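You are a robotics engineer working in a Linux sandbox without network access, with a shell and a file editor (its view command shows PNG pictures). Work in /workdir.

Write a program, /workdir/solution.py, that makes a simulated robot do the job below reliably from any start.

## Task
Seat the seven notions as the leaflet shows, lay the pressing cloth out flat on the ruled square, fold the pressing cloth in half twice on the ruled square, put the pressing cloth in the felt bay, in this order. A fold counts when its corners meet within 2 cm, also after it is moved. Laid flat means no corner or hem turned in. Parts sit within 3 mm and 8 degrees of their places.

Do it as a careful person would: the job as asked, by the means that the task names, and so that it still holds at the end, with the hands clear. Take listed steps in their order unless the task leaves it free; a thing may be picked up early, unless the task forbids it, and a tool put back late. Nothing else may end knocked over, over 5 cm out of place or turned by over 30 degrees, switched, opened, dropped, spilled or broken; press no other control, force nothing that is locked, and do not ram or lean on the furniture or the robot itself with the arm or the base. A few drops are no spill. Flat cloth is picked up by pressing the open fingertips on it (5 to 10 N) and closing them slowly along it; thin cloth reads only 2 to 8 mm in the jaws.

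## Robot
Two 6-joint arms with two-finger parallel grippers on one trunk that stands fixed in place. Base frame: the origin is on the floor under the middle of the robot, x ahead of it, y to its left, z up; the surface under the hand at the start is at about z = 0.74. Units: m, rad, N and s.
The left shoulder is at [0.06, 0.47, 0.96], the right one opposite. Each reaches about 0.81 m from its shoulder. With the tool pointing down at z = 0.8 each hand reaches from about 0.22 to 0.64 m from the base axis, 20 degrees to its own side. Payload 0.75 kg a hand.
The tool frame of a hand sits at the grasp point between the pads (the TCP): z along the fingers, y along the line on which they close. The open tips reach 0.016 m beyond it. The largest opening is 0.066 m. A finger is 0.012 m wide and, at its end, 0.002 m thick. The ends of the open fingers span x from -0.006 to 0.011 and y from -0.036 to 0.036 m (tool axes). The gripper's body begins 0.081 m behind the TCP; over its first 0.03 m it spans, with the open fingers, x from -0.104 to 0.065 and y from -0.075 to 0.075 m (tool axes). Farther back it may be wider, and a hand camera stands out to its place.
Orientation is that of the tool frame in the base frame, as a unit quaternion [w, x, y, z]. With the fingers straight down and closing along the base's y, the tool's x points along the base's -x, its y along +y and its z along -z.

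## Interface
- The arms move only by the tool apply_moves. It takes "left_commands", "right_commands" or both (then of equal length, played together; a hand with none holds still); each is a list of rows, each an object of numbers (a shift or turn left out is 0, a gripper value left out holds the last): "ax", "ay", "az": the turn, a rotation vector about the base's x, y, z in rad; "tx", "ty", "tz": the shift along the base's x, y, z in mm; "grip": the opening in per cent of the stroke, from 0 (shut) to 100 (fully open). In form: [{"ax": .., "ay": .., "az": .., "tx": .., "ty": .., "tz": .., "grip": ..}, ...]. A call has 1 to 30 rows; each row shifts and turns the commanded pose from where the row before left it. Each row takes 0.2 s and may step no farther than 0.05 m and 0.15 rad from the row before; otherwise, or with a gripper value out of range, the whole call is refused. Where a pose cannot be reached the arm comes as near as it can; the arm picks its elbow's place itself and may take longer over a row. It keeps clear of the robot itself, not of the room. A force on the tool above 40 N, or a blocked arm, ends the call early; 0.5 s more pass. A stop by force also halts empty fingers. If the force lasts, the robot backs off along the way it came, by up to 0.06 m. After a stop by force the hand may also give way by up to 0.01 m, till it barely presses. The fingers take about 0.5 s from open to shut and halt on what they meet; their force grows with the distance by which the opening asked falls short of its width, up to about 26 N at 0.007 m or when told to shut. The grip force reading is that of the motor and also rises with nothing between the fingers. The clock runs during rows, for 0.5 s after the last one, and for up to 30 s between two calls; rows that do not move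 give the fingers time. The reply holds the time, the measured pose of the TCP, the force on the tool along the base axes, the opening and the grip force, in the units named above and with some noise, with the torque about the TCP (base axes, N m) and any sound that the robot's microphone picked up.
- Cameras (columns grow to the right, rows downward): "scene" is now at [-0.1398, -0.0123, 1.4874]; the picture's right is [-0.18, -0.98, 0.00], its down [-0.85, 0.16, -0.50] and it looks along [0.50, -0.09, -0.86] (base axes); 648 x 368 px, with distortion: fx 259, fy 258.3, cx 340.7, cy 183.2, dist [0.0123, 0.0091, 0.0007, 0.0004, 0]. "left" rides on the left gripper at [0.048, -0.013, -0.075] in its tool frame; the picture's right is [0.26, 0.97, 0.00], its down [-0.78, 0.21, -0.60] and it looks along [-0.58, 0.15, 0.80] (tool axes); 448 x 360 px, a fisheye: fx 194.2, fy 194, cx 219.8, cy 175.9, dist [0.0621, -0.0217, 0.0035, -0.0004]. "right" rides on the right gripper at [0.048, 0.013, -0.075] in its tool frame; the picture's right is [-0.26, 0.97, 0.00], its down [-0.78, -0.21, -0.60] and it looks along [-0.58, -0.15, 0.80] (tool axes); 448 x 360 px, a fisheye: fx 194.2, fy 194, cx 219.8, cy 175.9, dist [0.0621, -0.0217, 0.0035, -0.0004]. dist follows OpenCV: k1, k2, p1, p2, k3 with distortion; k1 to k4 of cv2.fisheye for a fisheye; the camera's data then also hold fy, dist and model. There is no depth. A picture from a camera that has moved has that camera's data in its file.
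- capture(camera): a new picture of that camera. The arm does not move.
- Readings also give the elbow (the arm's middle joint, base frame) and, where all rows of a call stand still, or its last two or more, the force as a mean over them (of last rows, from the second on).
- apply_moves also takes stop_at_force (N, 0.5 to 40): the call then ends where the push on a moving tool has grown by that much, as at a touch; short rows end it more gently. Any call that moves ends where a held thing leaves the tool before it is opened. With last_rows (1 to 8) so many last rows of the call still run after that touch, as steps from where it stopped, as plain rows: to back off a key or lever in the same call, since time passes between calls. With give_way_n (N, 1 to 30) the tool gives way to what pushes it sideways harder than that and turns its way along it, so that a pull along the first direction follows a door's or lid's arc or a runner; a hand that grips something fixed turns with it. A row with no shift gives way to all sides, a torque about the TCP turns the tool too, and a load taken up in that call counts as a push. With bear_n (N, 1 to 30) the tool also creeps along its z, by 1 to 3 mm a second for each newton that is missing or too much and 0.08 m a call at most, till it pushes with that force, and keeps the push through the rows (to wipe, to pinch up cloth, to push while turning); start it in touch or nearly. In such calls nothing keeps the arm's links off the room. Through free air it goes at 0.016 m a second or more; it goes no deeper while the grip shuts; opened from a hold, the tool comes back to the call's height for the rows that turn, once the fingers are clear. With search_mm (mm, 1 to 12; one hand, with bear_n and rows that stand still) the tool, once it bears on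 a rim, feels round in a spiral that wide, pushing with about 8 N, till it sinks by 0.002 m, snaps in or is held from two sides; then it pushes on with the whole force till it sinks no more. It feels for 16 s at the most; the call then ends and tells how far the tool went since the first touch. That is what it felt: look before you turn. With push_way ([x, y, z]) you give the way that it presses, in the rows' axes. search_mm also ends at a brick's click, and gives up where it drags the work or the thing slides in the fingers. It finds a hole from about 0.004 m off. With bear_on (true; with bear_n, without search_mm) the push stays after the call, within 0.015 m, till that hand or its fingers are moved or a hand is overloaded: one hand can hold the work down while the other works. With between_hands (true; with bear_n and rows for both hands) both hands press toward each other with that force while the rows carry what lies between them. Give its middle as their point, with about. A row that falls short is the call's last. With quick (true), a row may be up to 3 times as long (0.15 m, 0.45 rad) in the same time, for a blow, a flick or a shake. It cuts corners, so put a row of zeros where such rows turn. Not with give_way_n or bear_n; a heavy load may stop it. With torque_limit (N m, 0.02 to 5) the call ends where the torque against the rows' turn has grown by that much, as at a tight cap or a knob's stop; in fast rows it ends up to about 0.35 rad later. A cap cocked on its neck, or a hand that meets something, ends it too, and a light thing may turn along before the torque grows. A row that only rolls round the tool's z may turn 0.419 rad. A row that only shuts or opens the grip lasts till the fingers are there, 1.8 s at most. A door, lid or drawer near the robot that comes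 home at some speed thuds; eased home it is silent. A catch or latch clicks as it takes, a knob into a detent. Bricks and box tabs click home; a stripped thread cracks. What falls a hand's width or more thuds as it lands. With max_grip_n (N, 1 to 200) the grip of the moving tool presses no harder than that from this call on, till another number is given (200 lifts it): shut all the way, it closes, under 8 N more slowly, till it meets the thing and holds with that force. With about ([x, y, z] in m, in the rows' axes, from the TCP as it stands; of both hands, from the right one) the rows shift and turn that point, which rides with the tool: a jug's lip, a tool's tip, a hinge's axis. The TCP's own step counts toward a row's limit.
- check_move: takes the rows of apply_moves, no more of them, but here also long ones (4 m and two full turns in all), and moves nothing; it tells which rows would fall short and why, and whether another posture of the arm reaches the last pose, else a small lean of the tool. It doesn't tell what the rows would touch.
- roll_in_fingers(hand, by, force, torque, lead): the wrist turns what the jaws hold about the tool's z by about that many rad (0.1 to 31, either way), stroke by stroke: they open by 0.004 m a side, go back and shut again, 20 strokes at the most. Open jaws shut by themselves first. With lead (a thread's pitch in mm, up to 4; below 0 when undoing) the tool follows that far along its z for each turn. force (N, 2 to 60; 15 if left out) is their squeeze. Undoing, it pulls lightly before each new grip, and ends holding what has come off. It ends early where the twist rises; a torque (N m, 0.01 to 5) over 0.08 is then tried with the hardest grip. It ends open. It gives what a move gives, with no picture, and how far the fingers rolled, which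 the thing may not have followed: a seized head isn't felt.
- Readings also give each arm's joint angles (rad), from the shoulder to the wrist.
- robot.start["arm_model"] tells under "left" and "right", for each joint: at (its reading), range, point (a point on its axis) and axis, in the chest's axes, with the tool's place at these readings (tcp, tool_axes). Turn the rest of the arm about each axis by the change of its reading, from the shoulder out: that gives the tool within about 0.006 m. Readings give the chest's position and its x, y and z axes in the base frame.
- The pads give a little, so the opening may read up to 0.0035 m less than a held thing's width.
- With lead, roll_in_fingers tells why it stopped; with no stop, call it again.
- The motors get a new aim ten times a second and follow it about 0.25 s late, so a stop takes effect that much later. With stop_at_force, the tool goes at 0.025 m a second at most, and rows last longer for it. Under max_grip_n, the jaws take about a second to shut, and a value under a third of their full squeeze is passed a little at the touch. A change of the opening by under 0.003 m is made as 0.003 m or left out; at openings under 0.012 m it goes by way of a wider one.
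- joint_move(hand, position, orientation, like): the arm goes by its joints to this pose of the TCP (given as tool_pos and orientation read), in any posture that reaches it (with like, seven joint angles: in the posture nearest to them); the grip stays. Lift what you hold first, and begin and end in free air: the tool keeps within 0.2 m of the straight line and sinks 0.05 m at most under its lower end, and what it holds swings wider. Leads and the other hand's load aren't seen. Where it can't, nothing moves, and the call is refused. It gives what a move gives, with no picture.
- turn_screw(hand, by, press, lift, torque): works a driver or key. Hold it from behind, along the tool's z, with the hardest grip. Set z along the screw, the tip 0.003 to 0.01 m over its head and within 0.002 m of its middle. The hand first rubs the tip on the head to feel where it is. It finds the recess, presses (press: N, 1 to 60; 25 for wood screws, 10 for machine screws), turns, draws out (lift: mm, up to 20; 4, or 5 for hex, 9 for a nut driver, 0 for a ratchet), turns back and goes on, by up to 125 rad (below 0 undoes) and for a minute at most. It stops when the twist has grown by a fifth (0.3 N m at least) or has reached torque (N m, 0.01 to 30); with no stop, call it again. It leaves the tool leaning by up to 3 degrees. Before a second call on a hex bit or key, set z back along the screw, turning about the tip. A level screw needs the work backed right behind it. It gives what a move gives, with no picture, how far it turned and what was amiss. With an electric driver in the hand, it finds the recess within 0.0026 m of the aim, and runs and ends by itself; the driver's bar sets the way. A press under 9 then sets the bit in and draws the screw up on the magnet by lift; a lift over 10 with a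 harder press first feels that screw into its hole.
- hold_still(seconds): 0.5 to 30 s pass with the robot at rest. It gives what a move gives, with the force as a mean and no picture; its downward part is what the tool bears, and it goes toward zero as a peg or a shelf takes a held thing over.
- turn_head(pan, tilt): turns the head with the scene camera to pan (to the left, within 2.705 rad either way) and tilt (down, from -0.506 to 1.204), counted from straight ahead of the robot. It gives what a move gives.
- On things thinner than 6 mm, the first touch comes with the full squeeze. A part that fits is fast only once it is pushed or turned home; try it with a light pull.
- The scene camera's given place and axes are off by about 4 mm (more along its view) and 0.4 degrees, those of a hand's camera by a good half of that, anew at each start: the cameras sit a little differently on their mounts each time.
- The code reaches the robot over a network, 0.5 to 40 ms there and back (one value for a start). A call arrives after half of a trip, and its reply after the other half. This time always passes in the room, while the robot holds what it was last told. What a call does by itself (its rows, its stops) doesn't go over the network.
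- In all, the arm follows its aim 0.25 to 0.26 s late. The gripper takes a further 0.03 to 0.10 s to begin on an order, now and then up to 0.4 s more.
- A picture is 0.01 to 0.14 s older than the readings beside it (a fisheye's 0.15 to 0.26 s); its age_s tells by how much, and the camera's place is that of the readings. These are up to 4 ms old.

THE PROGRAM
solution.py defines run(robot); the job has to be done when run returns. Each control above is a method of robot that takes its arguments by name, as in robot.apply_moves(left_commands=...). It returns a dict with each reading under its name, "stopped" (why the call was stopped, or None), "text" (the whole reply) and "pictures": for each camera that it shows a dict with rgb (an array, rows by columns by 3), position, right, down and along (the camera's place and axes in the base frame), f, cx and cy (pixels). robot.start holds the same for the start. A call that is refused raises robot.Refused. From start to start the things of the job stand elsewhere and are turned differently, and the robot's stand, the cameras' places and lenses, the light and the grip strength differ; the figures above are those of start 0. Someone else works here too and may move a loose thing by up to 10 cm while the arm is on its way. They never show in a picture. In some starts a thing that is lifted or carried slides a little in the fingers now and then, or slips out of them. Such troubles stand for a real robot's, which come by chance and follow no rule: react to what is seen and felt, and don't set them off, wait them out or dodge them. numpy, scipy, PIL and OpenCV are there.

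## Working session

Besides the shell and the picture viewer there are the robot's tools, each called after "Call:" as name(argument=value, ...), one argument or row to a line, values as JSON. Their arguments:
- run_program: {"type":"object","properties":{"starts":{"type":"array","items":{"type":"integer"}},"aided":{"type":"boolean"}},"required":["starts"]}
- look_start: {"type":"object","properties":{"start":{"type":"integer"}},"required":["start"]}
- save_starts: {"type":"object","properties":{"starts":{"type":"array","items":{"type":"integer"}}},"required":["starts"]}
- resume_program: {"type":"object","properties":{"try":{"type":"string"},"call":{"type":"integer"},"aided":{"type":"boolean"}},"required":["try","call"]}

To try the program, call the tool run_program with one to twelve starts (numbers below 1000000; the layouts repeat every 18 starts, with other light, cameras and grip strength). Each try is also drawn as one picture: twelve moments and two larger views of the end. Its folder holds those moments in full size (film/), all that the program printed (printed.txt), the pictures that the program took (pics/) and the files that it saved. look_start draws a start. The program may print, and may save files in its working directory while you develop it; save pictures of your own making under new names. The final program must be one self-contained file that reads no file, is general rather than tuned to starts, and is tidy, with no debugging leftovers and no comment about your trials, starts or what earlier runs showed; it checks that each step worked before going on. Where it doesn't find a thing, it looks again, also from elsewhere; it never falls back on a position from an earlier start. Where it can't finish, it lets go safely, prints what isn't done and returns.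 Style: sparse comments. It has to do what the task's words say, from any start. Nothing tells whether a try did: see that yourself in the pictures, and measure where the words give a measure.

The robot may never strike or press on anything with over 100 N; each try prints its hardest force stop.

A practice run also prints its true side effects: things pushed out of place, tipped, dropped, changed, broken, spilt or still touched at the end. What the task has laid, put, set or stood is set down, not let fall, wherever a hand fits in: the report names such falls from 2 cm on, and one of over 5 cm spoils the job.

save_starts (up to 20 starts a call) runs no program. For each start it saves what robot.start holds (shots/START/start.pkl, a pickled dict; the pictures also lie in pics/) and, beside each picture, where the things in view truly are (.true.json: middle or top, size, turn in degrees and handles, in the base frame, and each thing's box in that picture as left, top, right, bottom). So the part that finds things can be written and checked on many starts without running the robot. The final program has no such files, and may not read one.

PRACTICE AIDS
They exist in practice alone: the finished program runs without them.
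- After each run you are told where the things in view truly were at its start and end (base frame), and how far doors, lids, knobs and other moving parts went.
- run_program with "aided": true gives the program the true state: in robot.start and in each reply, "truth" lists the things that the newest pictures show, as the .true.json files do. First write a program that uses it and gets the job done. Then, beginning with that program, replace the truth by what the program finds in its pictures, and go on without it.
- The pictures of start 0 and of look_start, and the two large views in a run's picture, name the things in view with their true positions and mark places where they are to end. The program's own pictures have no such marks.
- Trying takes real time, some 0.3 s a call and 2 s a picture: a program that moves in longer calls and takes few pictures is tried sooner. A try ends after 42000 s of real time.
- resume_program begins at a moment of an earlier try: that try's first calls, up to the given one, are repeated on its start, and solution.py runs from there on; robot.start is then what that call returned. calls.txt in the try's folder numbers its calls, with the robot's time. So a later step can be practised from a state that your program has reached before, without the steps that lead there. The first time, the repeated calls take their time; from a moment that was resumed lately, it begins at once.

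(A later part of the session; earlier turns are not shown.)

View /workdir/view/m0.png

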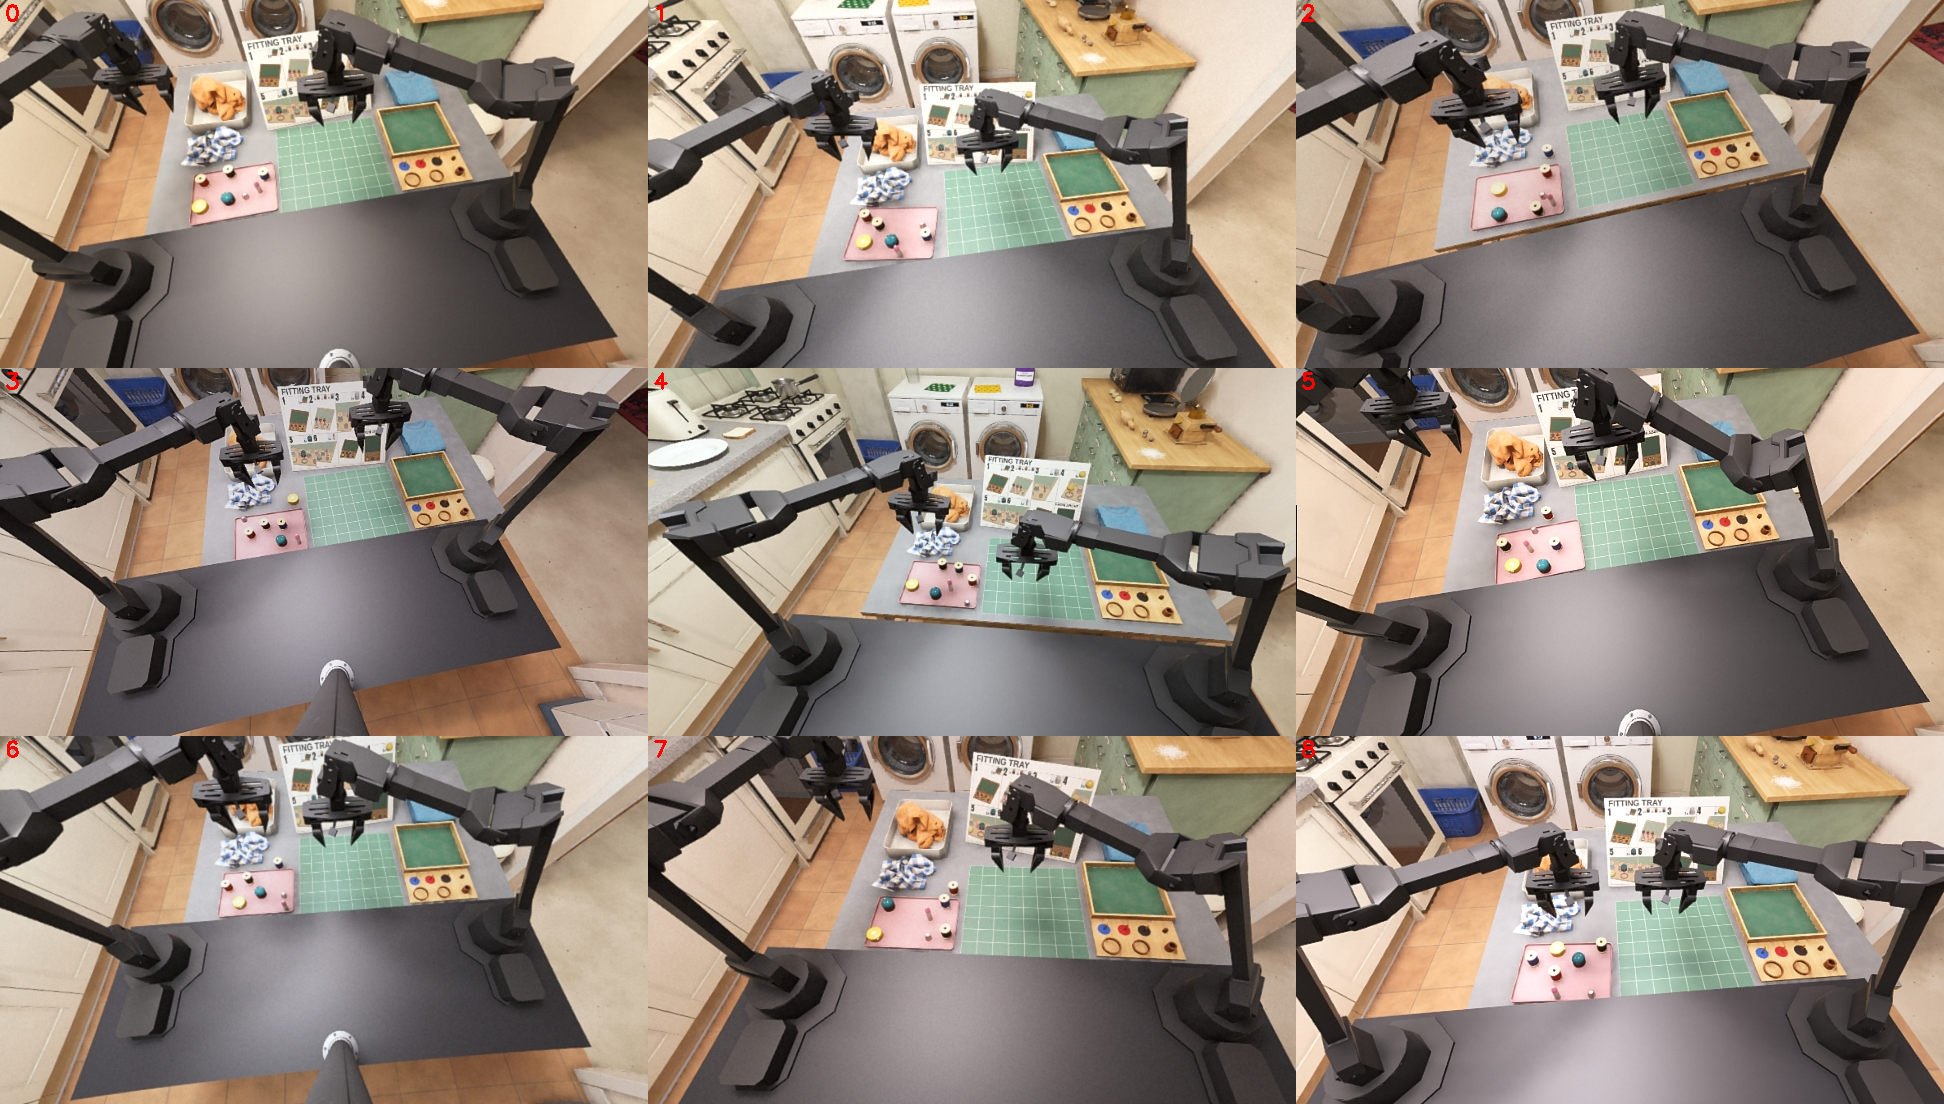

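View /workdir/view/m1.png

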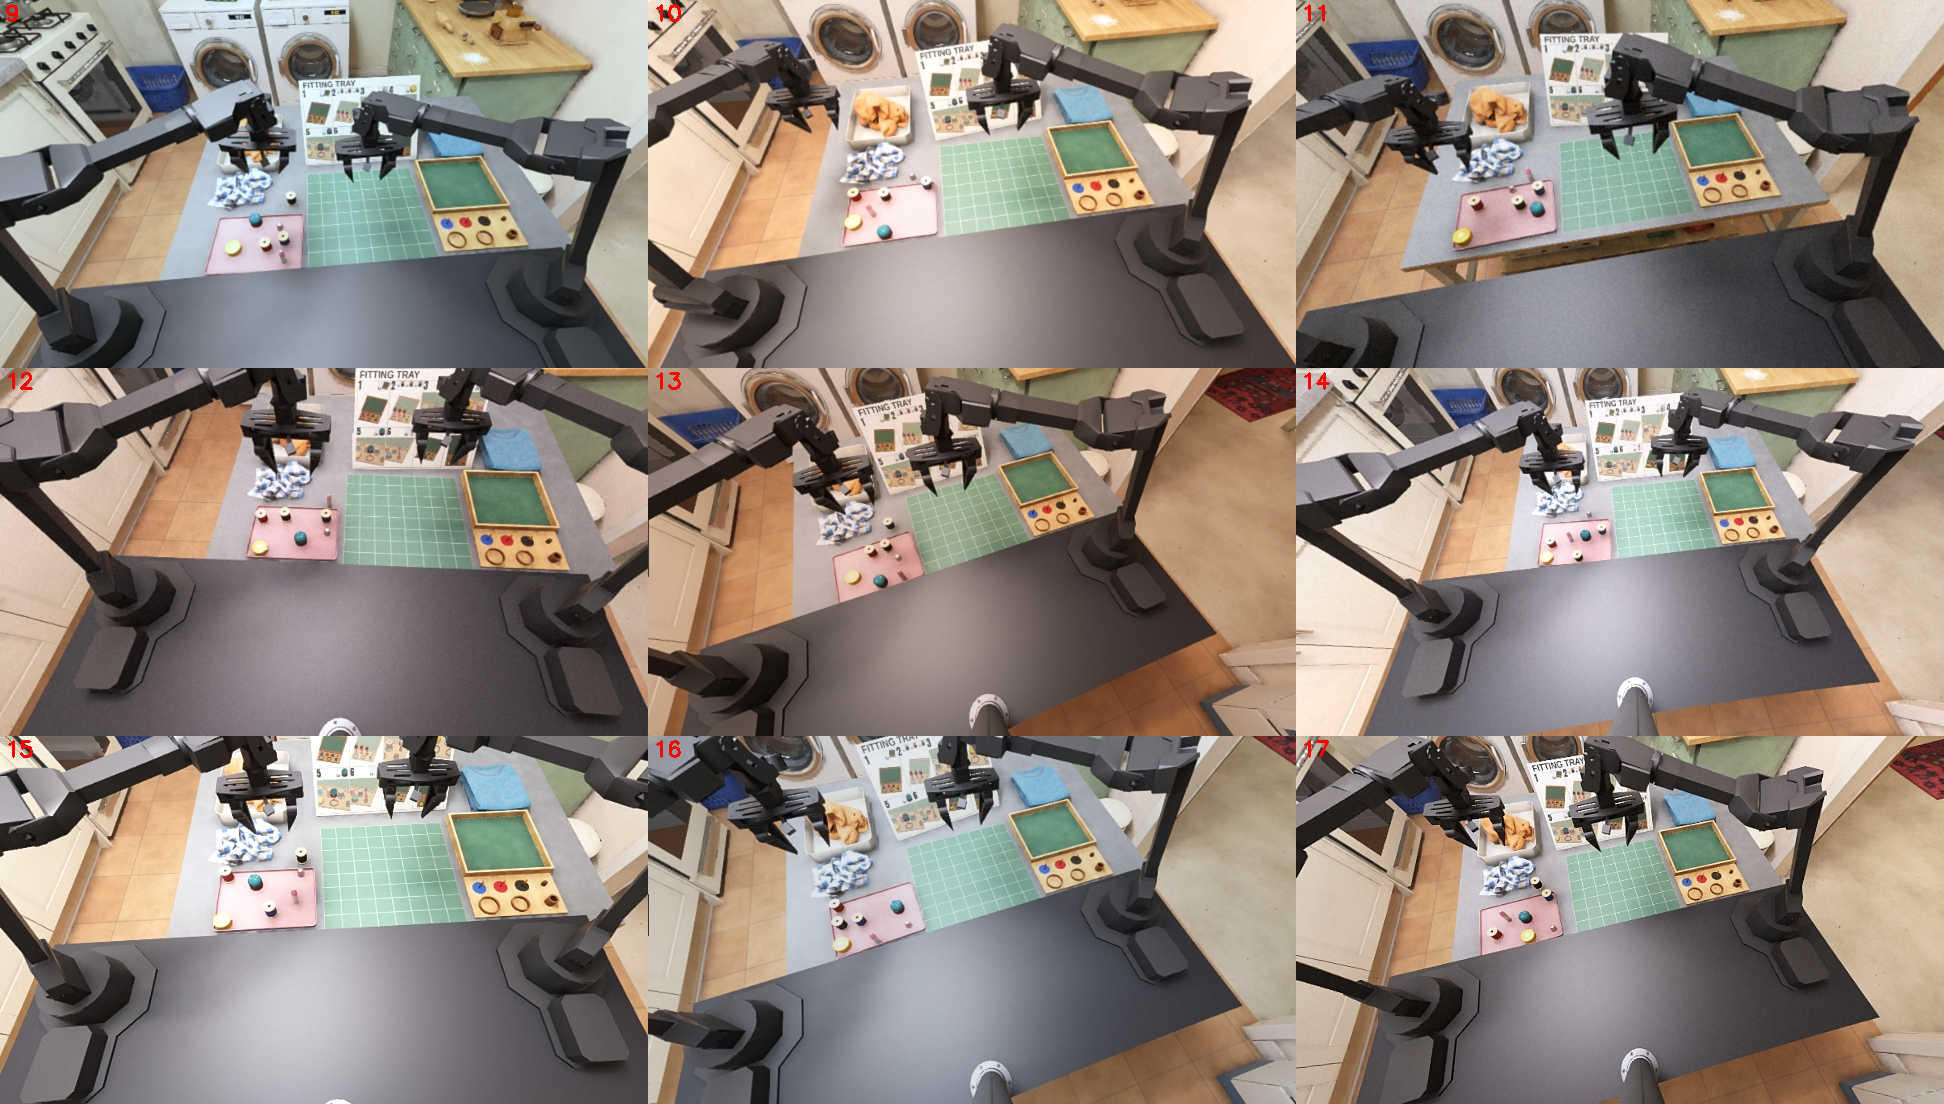

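```bash
cd /workdir; cat > solution.py <<'EOF'
import numpy as np, pickle
from scipy.spatial.transform import Rotation as Rot
DOWN = np.array([[-1.,0,0],[0,1,0],[0,0,-1]])
def qR(q): return Rot.from_quat([q[1],q[2],q[3],q[0]]).as_matrix()
def run(robot):
    log=[]
    st=robot.start
    cmd={h:[np.array(st[h+'_tool_pos']),qR(st[h+'_orientation'])] for h in ('left','right')}
    def go(h,p,R,grip=None,step=0.03):
        p=np.array(p,float)
        d=p-cmd[h][0]; rv=Rot.from_matrix(R@cmd[h][1].T).as_rotvec()
        n=int(max(1,np.ceil(np.linalg.norm(d)/step),np.ceil(np.linalg.norm(rv)/0.12)))
        rows=[dict(tx=d[0]/n*1e3,ty=d[1]/n*1e3,tz=d[2]/n*1e3,ax=rv[0]/n,ay=rv[1]/n,az=rv[2]/n) for _ in range(n)]
        if grip is not None:
            for r in rows: r['grip']=grip
        r=robot.apply_moves(**{h+'_commands':rows})
        cmd[h]=[p,R]
        print(h,'cmd',p,'err mm',np.round((np.array(r[h+'_tool_pos'])-p)*1e3,1),'rot',np.round(np.degrees(Rot.from_matrix(qR(r[h+'_orientation'])@R.T).as_rotvec()),2),r['stopped'],list(r['pictures']),r[h+'_force'],r['clock'])
        log.append(r)
        return r
    def cap(c):
        r=robot.capture(camera=c); log.append(r); return r
    def tilt(a,yaw=0): return Rot.from_euler('z',yaw,degrees=True).as_matrix()@Rot.from_euler('y',-a,degrees=True).as_matrix()@DOWN
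    r=go('right',[0.5,-0.1,0.98],tilt(20))
    print(r['text'])
    r=cap('right'); print(r['text'])
    go('right',[0.58,-0.03,0.95],tilt(20)); cap('right')
    go('right',[0.58,-0.14,0.95],tilt(20)); cap('right')
    go('right',[0.56,-0.14,0.87],tilt(20)); cap('right')
    go('right',[0.56,-0.03,0.87],tilt(20)); cap('right')
    go('right',[0.35,-0.40,0.92],tilt(0)); cap('right')
    go('right',[0.30,-0.40,0.86],tilt(0)); cap('right')
    go('right',[0.30,-0.36,0.81],tilt(0)); cap('right')
    go('right',[0.30,-0.47,0.81],tilt(0)); cap('right')
    go('right',[0.30,-0.47,0.95],tilt(0))
    cap('scene')
    go('left',[0.32,0.25,0.92],tilt(0)); cap('left')
    go('left',[0.32,0.25,0.85],tilt(0)); cap('left')
    go('left',[0.50,0.33,0.88],tilt(0)); cap('left')
    pickle.dump(log,open('log.pkl','wb'))
EOF
```

```text
(no output)
```

Call:
run_program(
  starts=[0],
  aided=true,
)

```text
start 0: the program ran to its end; ended at 22 s after 26 calls; force stops 0; side effects: none; picture: runs/003_start0/film.png
truly, at the start (base frame, m): blue cotton reel middle [0.363, 0.155, 0.764], turned 179.0 degrees; red cotton reel middle [0.37, 0.352, 0.764], turned -89.0 degrees; black cotton reel middle [0.392, 0.268, 0.764], turned 78.0 degrees; tailors thimble middle [0.297, 0.219, 0.755], turned 163.0 degrees; round tape measure middle [0.281, 0.357, 0.755], turned 74.0 degrees; little pincushion middle [0.293, 0.271, 0.763], turned -150.0 degrees; chalk pen middle [0.311, 0.174, 0.776], turned 47.0 degrees; pressing cloth middle [0.52, 0.341, 0.756], its own corners [[0.473, 0.446, 0.741], [0.46, 0.3, 0.74], [0.578, 0.287, 0.741], [0.589, 0.436, 0.741]], 30% lying open; ruled square top [0.4, -0.08, 0.74], turned -90.0 degrees; felt bay top [0.475, -0.415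, 0.748], turned -90.0 degrees; pink notions tray middle [0.323, 0.255, 0.746], turned -89.0 degrees; patched orange t-shirt middle [0.756, 0.321, 0.778], its own corners (two of the hem, then the upper outer ends) [[0.786, 0.298, 0.745], [0.728, 0.309, 0.745], [0.661, 0.288, 0.745], [0.806, 0.364, 0.745]], the middle of its top edge [0.721, 0.325, 0.804], 17% lying open; mending basket middle [0.745, 0.315, 0.767], turned -90.0 degrees
truly, at the end (base frame, m): blue cotton reel middle [0.363, 0.155, 0.764], turned 179.0 degrees; red cotton reel middle [0.37, 0.352, 0.764], turned -89.0 degrees; black cotton reel middle [0.392, 0.268, 0.764], turned 78.0 degrees; tailors thimble middle [0.297, 0.219, 0.755], turned 163.0 degrees; round tape measure middle [0.281, 0.357, 0.755], turned 74.0 degrees; little pincushion middle [0.293, 0.271, 0.763], turned -150.0 degrees; chalk pen middle [0.311, 0.174, 0.776], turned 47.0 degrees; pressing cloth middle [0.52, 0.341, 0.756], its own corners [[0.473, 0.446, 0.741], [0.46, 0.3, 0.74], [0.578, 0.287, 0.741], [0.589, 0.436, 0.741]], 30% lying open; ruled square top [0.4, -0.08, 0.74], turned -90.0 degrees; felt bay top [0.475, -0.415, 0.748], turned -90.0 degrees; pink notions tray middle [0.323, 0.255, 0.746], turned -89.0 degrees; patched orange t-shirt middle [0.756, 0.321, 0.778], its own corners (two of the hem, then the upper outer ends) [[0.786, 0.298, 0.745], [0.728, 0.309, 0.745], [0.661, 0.288, 0.745], [0.806, 0.364, 0.745]], the middle of its top edge [0.721, 0.325, 0.804], 17% lying open; mending basket middle [0.745, 0.315, 0.767], turned -90.0 degrees; wooden fitting tray middle [0.41, -0.415, 0.758], turned -90.0 degrees; leaflet middle [0.691, -0.06, 0.873], turned -84.0 degrees
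right cmd [ 0.5  -0.1   0.98] err mm [-4.2 -3.4 -3.1] rot [0.23 0.89 0.04] None [] [-11.4, -12.4, -3.7] 2.3
clock: 2.3
left_tool_pos: [0.4584, 0.3685, 1.0058]
left_orientation: [-0.01, 0.001, 1.0, 0.003]
left_force: [2.9, -0.4, 1.2]
left_torque: [-0.03, 0.16, 0.02]
left_grip_width: 0.0661
left_grip_force: 0.0
left_joint angles: [0.25, 0.199, 0.0, 1.496, 0.0, 1.47, 0.248]
left_elbow: [0.174, 0.4409, 1.2419]
right_tool_pos: [0.4958, -0.1034, 0.9769]
right_orientation: [0.166, 0.0, 0.986, 0.002]
right_force: [-11.4, -12.4, -3.7]
right_torque: [0.01, 0.15, -0.12]
right_grip_width: 0.0661
right_grip_force: 0.1
right_joint angles: [0.778, 0.611, 0.0, 0.981, -0.237, 1.314, 0.812]
right_elbow: [0.2169, -0.3149, 1.1719]
right joints allow a turn about the tool's z of: [2.094, -3.84]
chest position: [0.0002, 0.0, 0.9599]
chest axes: [[1.0, 0.0, 0.0], [0.0, 1.0, 0.0], [0.0, 0.0, 1.0]]
head pan, tilt: [-0.182, 1.044]
taken
right cmd [ 0.58 -0.03  0.95] err mm [-44.5 -35.7   8.2] rot [-0.06  0.77  0.34] None [] [-8.4, -7.6, -1.1] 3.6
right cmd [ 0.58 -0.14  0.95] err mm [-41.  -34.9   1.7] rot [0.   1.24 0.  ] None [] [13.6, 9.5, 0.6] 5.1
right cmd [ 0.56 -0.14  0.87] err mm [-42.1 -38.2  10.1] rot [0.34 0.66 0.06] None [] [7.4, 4.8, 0.3] 6.2
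right cmd [ 0.56 -0.03  0.87] err mm [-45.4 -40.2   9.9] rot [0.13 0.55 0.6 ] None [] [-12.2, -13.1, -0.5] 7.7
right cmd [ 0.35 -0.4   0.92] err mm [-41.4 -35.8  18.7] rot [1.15 0.11 0.  ] None [] [6.9, 2.4, 1.0] 11.2
right cmd [ 0.3  -0.4   0.86] err mm [-42.4 -38.   21.2] rot [1.26 0.11 0.23] None [] [7.1, 0.9, -1.0] 12.4
right cmd [ 0.3  -0.36  0.81] err mm [-41.4 -36.5  22.7] rot [ 1.15 -0.57 -0.11] None [] [2.0, -0.9, 3.4] 13.6
right cmd [ 0.3  -0.47  0.81] err mm [-45.4 -34.8  18.7] rot [1.15 0.   0.  ] None [] [-0.2, -0.3, -1.5] 14.9
right cmd [ 0.3  -0.47  0.95] err mm [-45.8 -34.3  13.8] rot [1.49 0.69 0.34] None [] [-0.1, 0.5, -4.8] 16.5
left cmd [0.32 0.25 0.92] err mm [1.5 0.7 1.1] rot [ 0.57  0.23 -0.11] None [] [7.7, -6.2, -0.2] 18.4
left cmd [0.32 0.25 0.85] err mm [1.2 0.8 7.5] rot [ 0.   -0.57  0.11] None [] [1.6, -0.2, 3.1] 19.6
left cmd [0.5  0.33 0.88] err mm [-5.7  1.1  0.2] rot [0.11 0.11 0.23] None [] [-11.7, 2.4, -0.8] 21.5
```

```bash
cd /workdir; ls runs/003_start0 runs/003_start0/*/ | head -80; cat runs/003_start0/calls.txt | head -8; cat > mont.py <<'EOF'
import sys, cv2, numpy as np
def montage(ims, cols, scale=1.0):
    h=max(i.shape[0] for i in ims); w=max(i.shape[1] for i in ims)
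    ims=[cv2.copyMakeBorder(i,0,h-i.shape[0],0,w-i.shape[1],cv2.BORDER_CONSTANT) for i in ims]
    while len(ims)%cols: ims.append(np.zeros_like(ims[0]))
    m=np.vstack([np.hstack(ims[i:i+cols]) for i in range(0,len(ims),cols)])
    return cv2.resize(m,None,fx=scale,fy=scale,interpolation=cv2.INTER_CUBIC if scale>1 else cv2.INTER_AREA)
if __name__=='__main__':
    out,cols,scale,rot=sys.argv[1],int(sys.argv[2]),float(sys.argv[3]),int(sys.argv[4])
    ims=[]
    for f in sys.argv[5:]:
        im=cv2.imread(f)
        if rot and 'scene' not in f: im=im[::-1,::-1].copy()
        cv2.putText(im,f.split('/')[-1][:-4],(3,14),0,0.45,(0,255,255),1)
        ims.append(im)
    cv2.imwrite(out,montage(ims,cols,scale))
EOF
python3 -c "
import pickle
l=pickle.load(open('runs/003_start0/log.pkl','rb'))
print(l[2]['text'][-600:]); print(l[1].keys()); print(l[0].keys()); print(l[0].get('truth'))"
```

```text
runs/003_start0:
calls.txt
film
film.png
log.pkl
pics
printed.txt
solution.py

runs/003_start0/film/:
00_0s.png
01_5s.png
02_5s.png
03_11s.png
04_11s.png
05_16s.png
06_16s.png
07_16s.png
08_16s.png
09_22s.png
10_22s.png
11_22s.png

runs/003_start0/pics/:
000_left.json
000_left.png
000_right.json
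000_right.png
000_scene.json
000_scene.png
002_right.json
002_right.png
004_right.json
004_right.png
007_right.json
007_right.png
009_right.json
009_right.png
011_right.json
011_right.png
014_right.json
014_right.png
016_right.json
016_right.png
018_right.json
018_right.png
020_right.json
020_right.png
023_scene.json
023_scene.png
025_left.json
025_left.png
027_left.json
027_left.png
030_left.json
030_left.png
1 2.3 s apply_moves
2 2.4 s capture
3 3.6 s apply_moves
4 3.6 s capture
5 5.1 s apply_moves
6 5.1 s capture
7 6.2 s apply_moves
8 6.3 s capture
, 0.9582]
right_orientation: [0.167, -0.003, 0.986, 0.0]
right_force: [-8.4, -7.6, -1.1]
right_torque: [0.0, -0.08, -0.1]
right_grip_width: 0.0661
right_grip_force: 0.2
right_joint angles: [0.778, 1.012, 0.0, 0.293, -0.232, 1.593, 0.737]
right_elbow: [0.2639, -0.2688, 1.0679]
right hand out of reach, approached as far as the arm can: row 3 (row 3: the arm is stretched; short by 0.028 m and 0.0 rad)
right joints allow a turn about the tool's z of: [2.269, -3.665]
chest position: [0.0002, 0.0, 0.9599]
chest axes: [[1.0, 0.0, 0.0], [0.0, 1.0, 0.0], [0.0, 0.0, 1.0]]
head pan, tilt: [-0.182, 1.044]
dict_keys(['stopped', 'text', 'taken', 'truth', 'pictures'])
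dict_keys(['stopped', 'text', 'clock', 'left_tool_pos', 'left_orientation', 'left_force', 'left_torque', 'left_grip_width', 'left_grip_force', 'left_joint angles', 'left_elbow', 'right_tool_pos', 'right_orientation', 'right_force', 'right_torque', 'right_grip_width', 'right_grip_force', 'right_joint angles', 'right_elbow', "right joints allow a turn about the tool's z of", 'chest position', 'chest axes', 'head pan, tilt', 'truth', 'pictures'])
[{'name': 'blue cotton reel', 'centre': [0.363, 0.155, 0.764], 'size': [0.032, 0.03, 0.04], 'yaw': 179.0, 'tilt': 0, 'foot_top_z': [0.744, 0.784]}, {'name': 'red cotton reel', 'centre': [0.37, 0.352, 0.764], 'size': [0.032, 0.03, 0.04], 'yaw': -89.0, 'tilt': 0, 'foot_top_z': [0.744, 0.784]}, {'name': 'black cotton reel', 'centre': [0.392, 0.268, 0.764], 'size': [0.032, 0.03, 0.04], 'yaw': 78.0, 'tilt': 0, 'foot_top_z': [0.744, 0.784]}, {'name': 'tailors thimble', 'centre': [0.297, 0.219, 0.755], 'size': [0.021, 0.02, 0.023], 'yaw': 163.0, 'tilt': 0, 'foot_top_z': [0.744, 0.767]}, {'name': 'round tape measure', 'centre': [0.281, 0.357, 0.755], 'size': [0.045, 0.045, 0.022], 'yaw': 74.0, 'tilt': 0, 'foot_top_z': [0.744, 0.766]}, {'name': 'little pincushion', 'centre': [0.293, 0.271, 0.763], 'size': [0.038, 0.038, 0.038], 'yaw': -150.0, 'tilt': 0, 'foot_top_z': [0.744, 0.782]}, {'name': 'chalk pen', 'centre': [0.311, 0.174, 0.776], 'size': [0.016, 0.016, 0.064], 'yaw': 47.0, 'tilt': 0, 'foot_top_z': [0.744, 0.808]}, {'name': 'pressing cloth', 'centre': [0.52, 0.341, 0.756], 'corners': [[0.473, 0.446, 0.741], [0.461, 0.26, 0.748], [0.577, 0.243, 0.755], [0.589, 0.436, 0.741]], 'top_z': 0.789, 'own_corners': [[0.473, 0.446, 0.741], [0.46, 0.3, 0.74], [0.578, 0.287, 0.741], [0.589, 0.436, 0.741]], 'lies_open': 0.3}, {'name': 'ruled square',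 'top': [0.4, -0.08, 0.74], 'size': [0.38, 0.36], 'yaw': -90.0}, {'name': 'felt bay', 'top': [0.475, -0.415, 0.748], 'size': [0.236, 0.216], 'yaw': -90.0}, {'name': 'leaflet', 'centre': [0.691, -0.06, 0.873], 'size': [0.42, 0.193, 0.265], 'yaw': -84.0, 'tilt': 0, 'foot_top_z': [0.74, 1.005]}, {'name': 'pink notions tray', 'centre': [0.323, 0.255, 0.746], 'size': [0.27, 0.19, 0.012], 'yaw': -89.0, 'tilt': 0, 'foot_top_z': [0.74, 0.752]}, {'name': 'patched orange t-shirt', 'centre': [0.756, 0.321, 0.778], 'corners': [[0.642, 0.295, 0.75], [0.76, 0.221, 0.746], [0.847, 0.295, 0.762], [0.781, 0.412, 0.796]], 'top_z': 0.858, 'own_corners': [[0.786, 0.298, 0.745], [0.728, 0.309, 0.745], [0.661, 0.288, 0.745], [0.806, 0.364, 0.745]], 'lies_open': 0.17, 'neck': [0.721, 0.325, 0.804]}, {'name': 'mending basket', 'centre': [0.745, 0.315, 0.767], 'size': [0.22, 0.29, 0.055], 'yaw': -90.0, 'tilt': 0, 'foot_top_z': [0.74, 0.795]}, {'name': 'wooden fitting tray', 'centre': [0.41, -0.415, 0.758], 'size': [0.25, 0.36, 0.036], 'yaw': -90.0, 'tilt': 0, 'foot_top_z': [0.74, 0.776]}]
```

```bash
cd /workdir; P=runs/003_start0/pics; python3 mont.py view/a.png 2 2 1 $P/002_right.png $P/004_right.png $P/009_right.png $P/011_right.png;  python3 mont.py view/b.png 2 2 1 $P/016_right.png $P/020_right.png $P/025_left.png $P/030_left.png
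```

```text
(no output)
```

View /workdir/view/a.png

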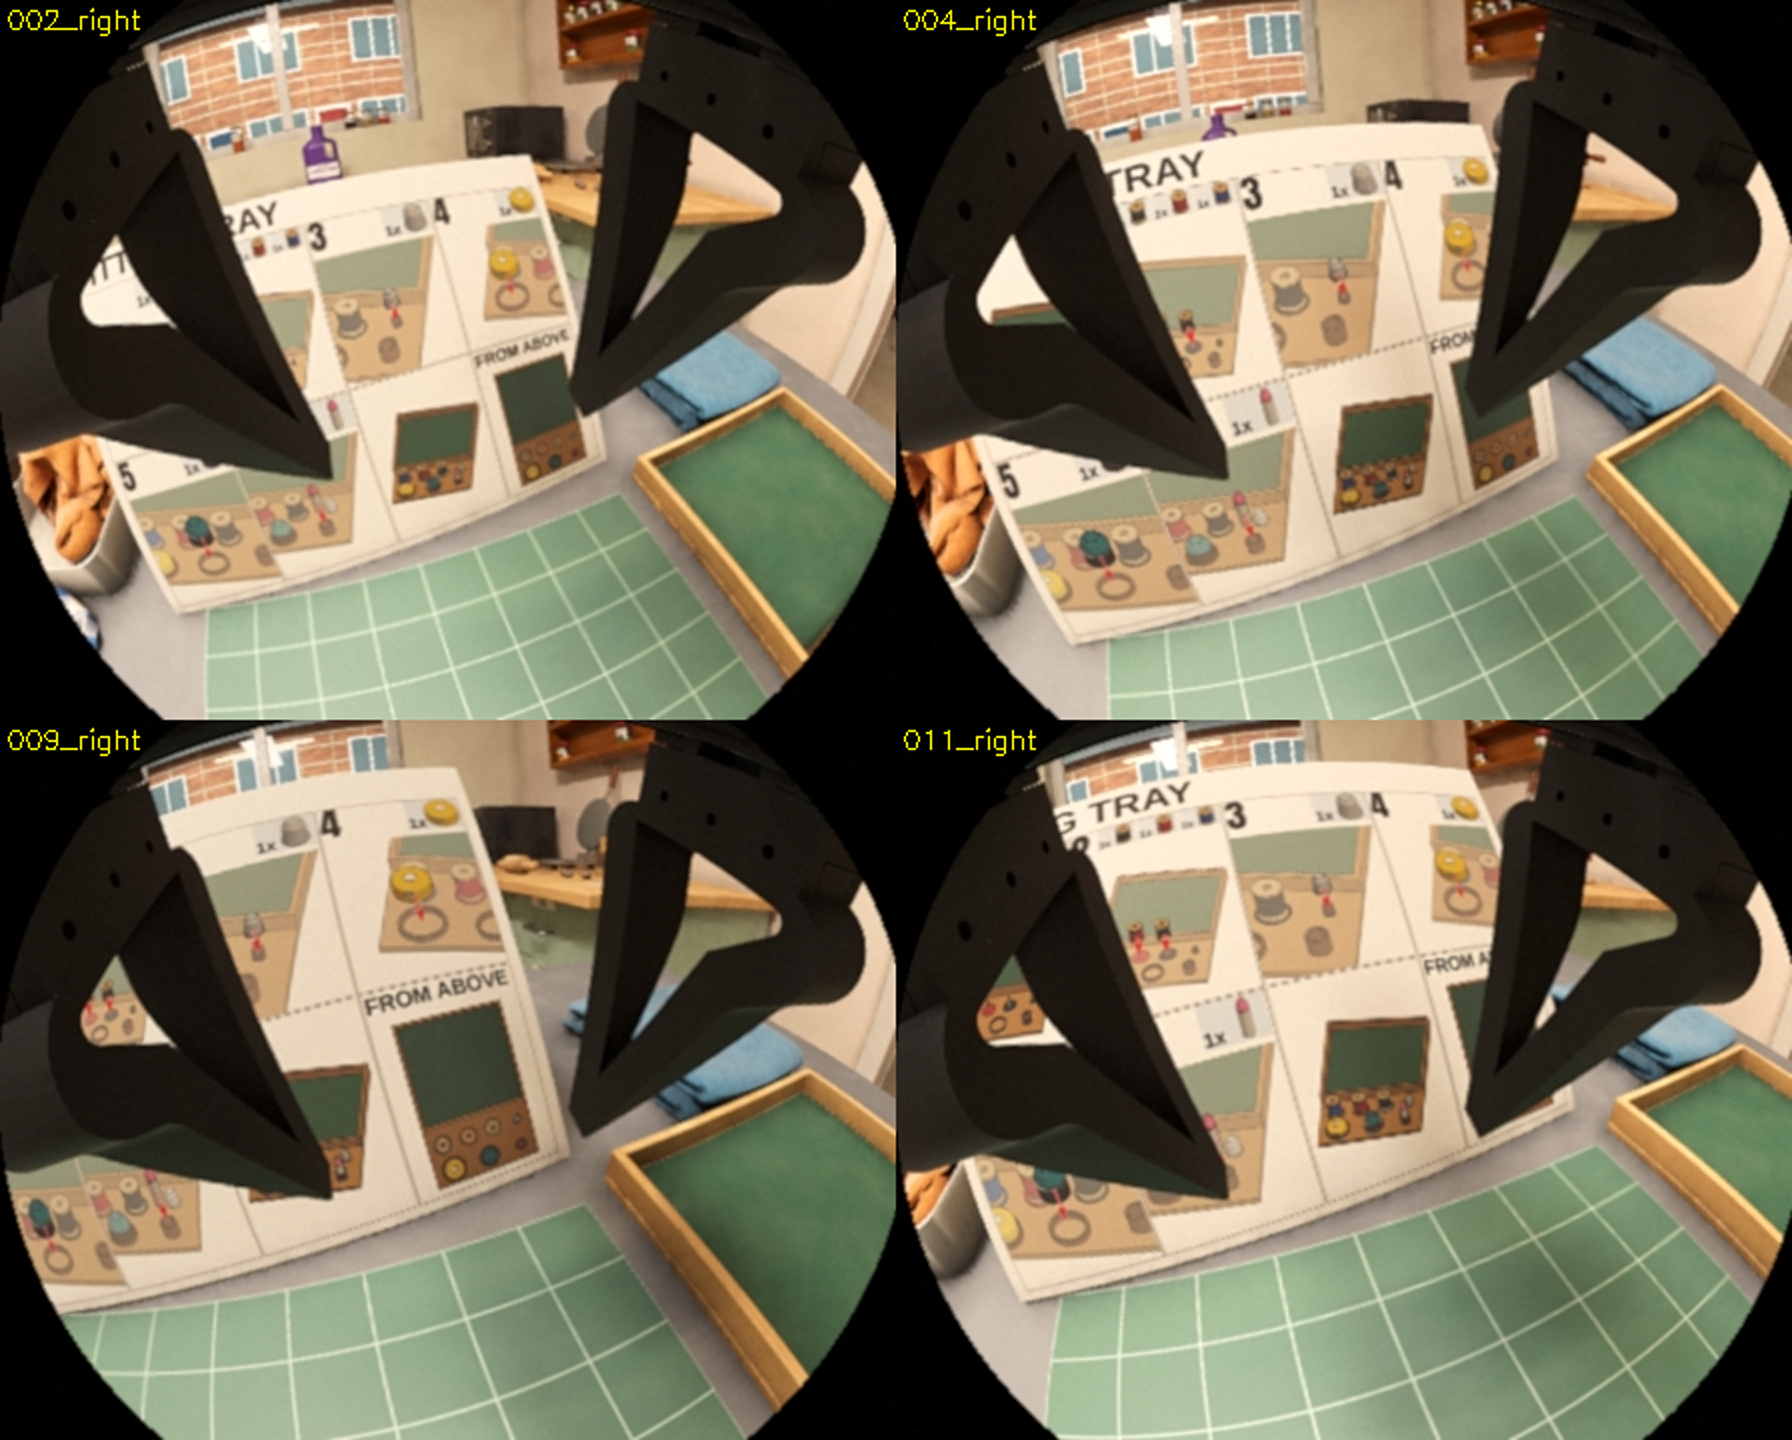

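View /workdir/view/b.png

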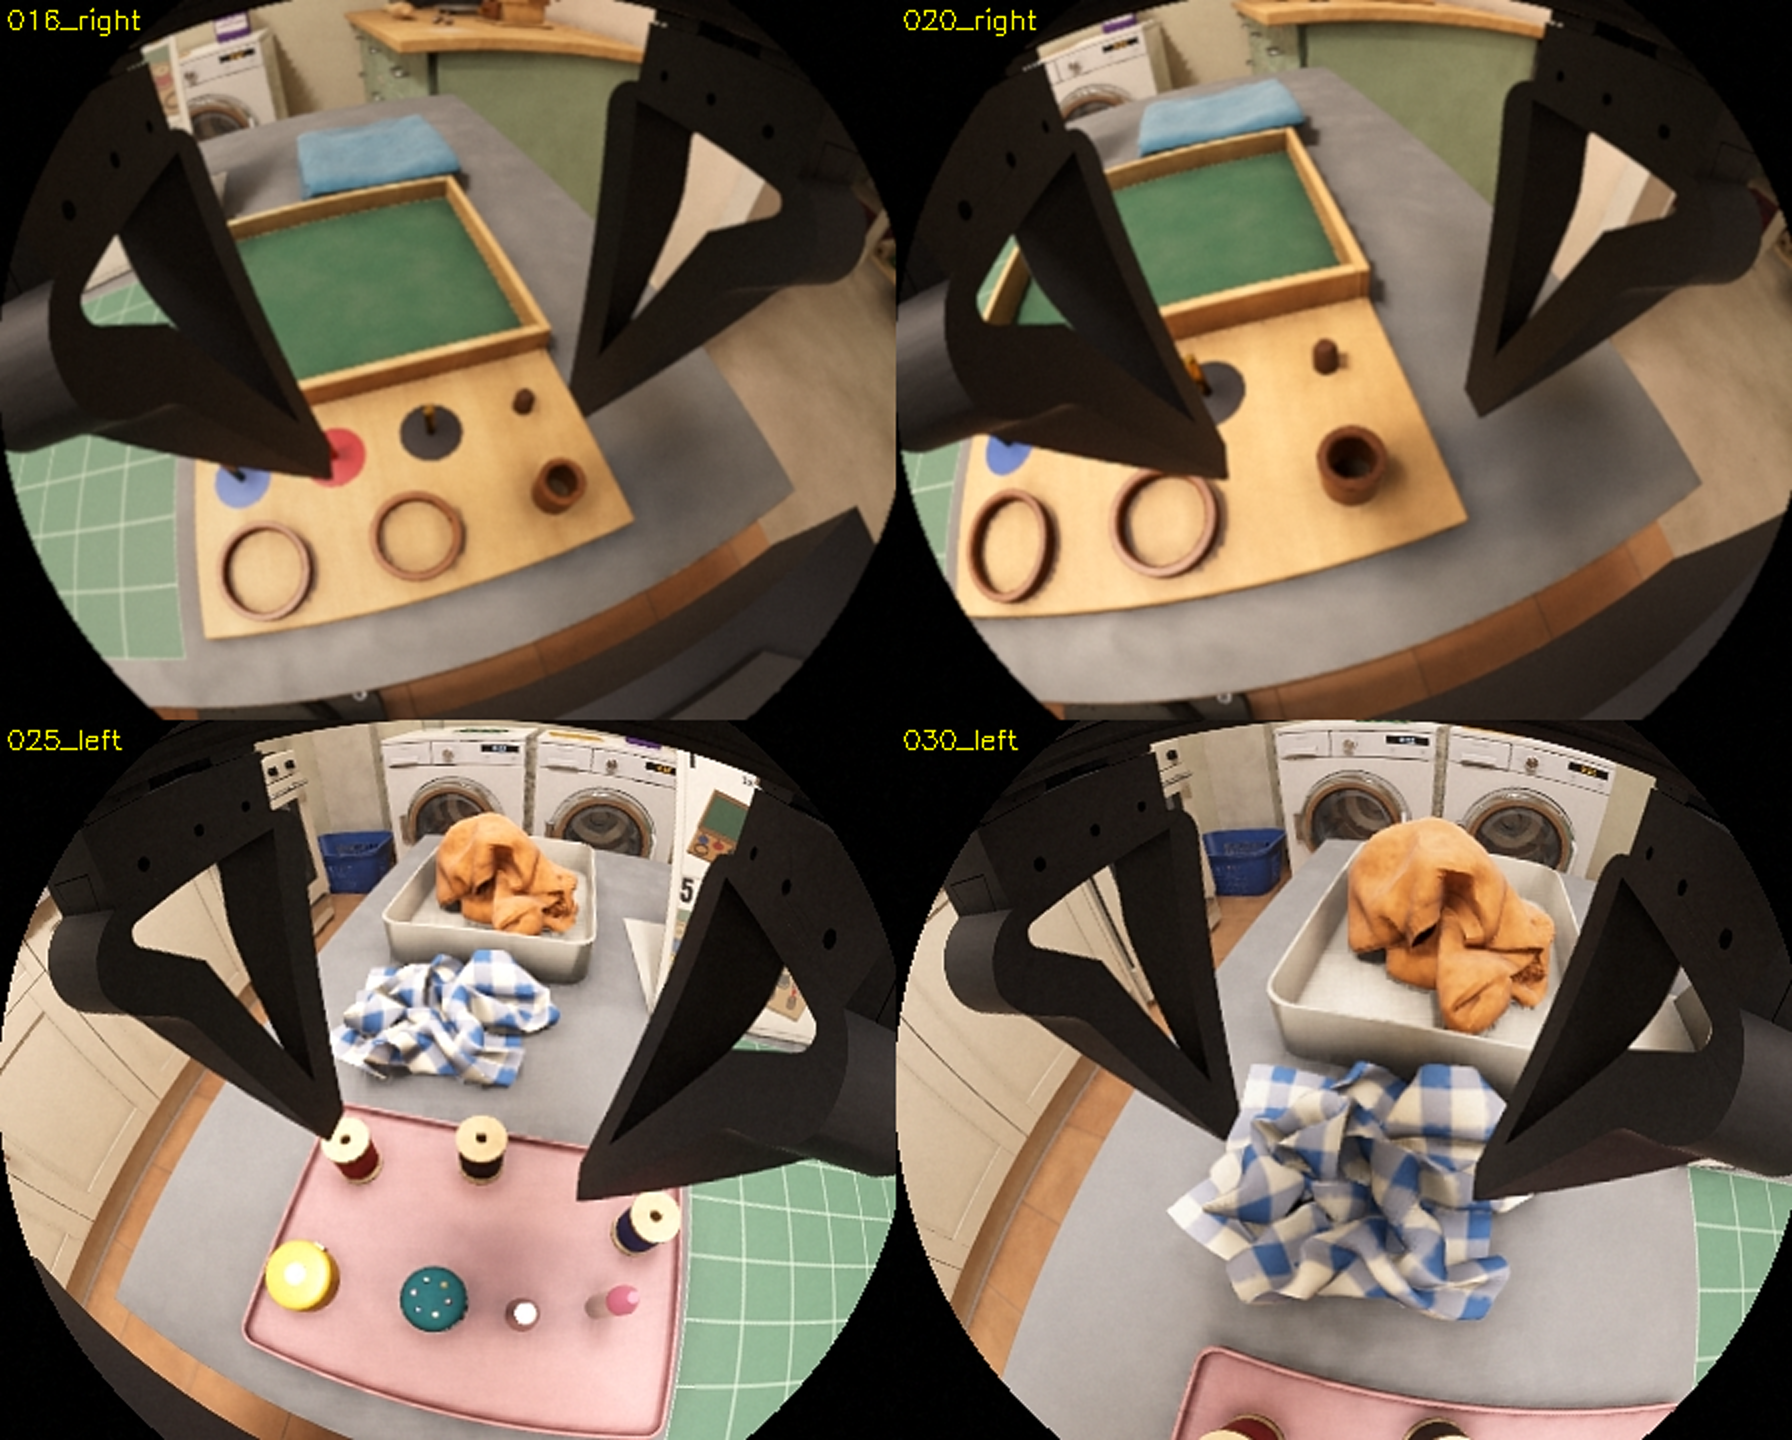

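```bash
cd /workdir; cat > geo.py <<'EOF'
import numpy as np, cv2, json, pickle, glob
from scipy.spatial.transform import Rotation as Rot
class Cam:
    def __init__(s,p):
        s.rgb=p.get('rgb'); s.pos=np.array(p['position'],float)
        R=np.array([p['right'],p['down'],p['along']],float).T
        u,_,v=np.linalg.svd(R); s.R=u@v
        s.f=np.array([p['f'],p.get('fy',p['f'])]); s.c=np.array([p['cx'],p['cy']]); s.k=np.array(p['dist']); s.fish=p['model']=='fisheye'
    def pix(s,Q):
        x,y,z=Q[...,0],Q[...,1],Q[...,2]; k=s.k
        if s.fish:
            r=np.hypot(x,y)+1e-12; t=np.arctan2(r,z); t2=t*t
            d=t*(1+t2*(k[0]+t2*(k[1]+t2*(k[2]+t2*k[3]))))/r
            u,v=x*d,y*d
        else:
            x,y=x/z,y/z; r2=x*x+y*y; d=1+r2*(k[0]+r2*(k[1]+r2*k[4]))
            u=x*d+2*k[2]*x*y+k[3]*(r2+2*x*x); v=y*d+k[2]*(r2+2*y*y)+2*k[3]*x*y
        return np.stack([u,v],-1)*s.f+s.c
    def project(s,P): return s.pix((np.asarray(P,float)-s.pos)@s.R)
    def rays(s,uv):
        uv=np.asarray(uv,float); m=(uv-s.c)/s.f; k=s.k
        if s.fish:
            d=np.linalg.norm(m,axis=-1)+1e-12; t=d.copy()
            for _ in range(12):
                t2=t*t; t=d/(1+t2*(k[0]+t2*(k[1]+t2*(k[2]+t2*k[3]))))
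            q=np.concatenate([m*(np.sin(t)/d)[...,None],np.cos(t)[...,None]],-1)
        else:
            q=np.concatenate([m,np.ones(m.shape[:-1]+(1,))],-1)
            for _ in range(8): q[...,:2]-=(s.pix(q)-uv)/s.f
            q/=np.linalg.norm(q,axis=-1,keepdims=True)
        return q@s.R.T
    def at(s,uv,z):
        r=s.rays(uv); return s.pos+r*((z-s.pos[2])/r[...,2])[...,None]
    def top(s,x0,x1,y0,y1,z,res,im=None):
        xs=np.arange(x1,x0,-res); ys=np.arange(y1,y0,-res)
        X,Y=np.meshgrid(xs,ys,indexing='ij')
        uv=s.project(np.stack([X,Y,np.full_like(X,z)],-1)).astype(np.float32)
        return cv2.remap(s.rgb if im is None else im,uv[...,0],uv[...,1],cv2.INTER_CUBIC)
def load(f):
    p=json.load(open(f[:-4]+'.json')); p['rgb']=cv2.imread(f)[:,:,::-1].copy(); return Cam(p)
def save(f,rgb): cv2.imwrite(f,np.ascontiguousarray(rgb[:,:,::-1]))
EOF
python3 -c "
from geo import *
P='runs/003_start0/pics/'
a=load(P+'023_scene.png').top(0.1,0.8,-0.65,0.55,0.74,0.001)
b=load(P+'000_right.png').top(0.15,0.65,-0.65,0.55,0.74,0.001)
save('view/a.png',np.vstack([a,b]))
"
```

```text
(no output)
```

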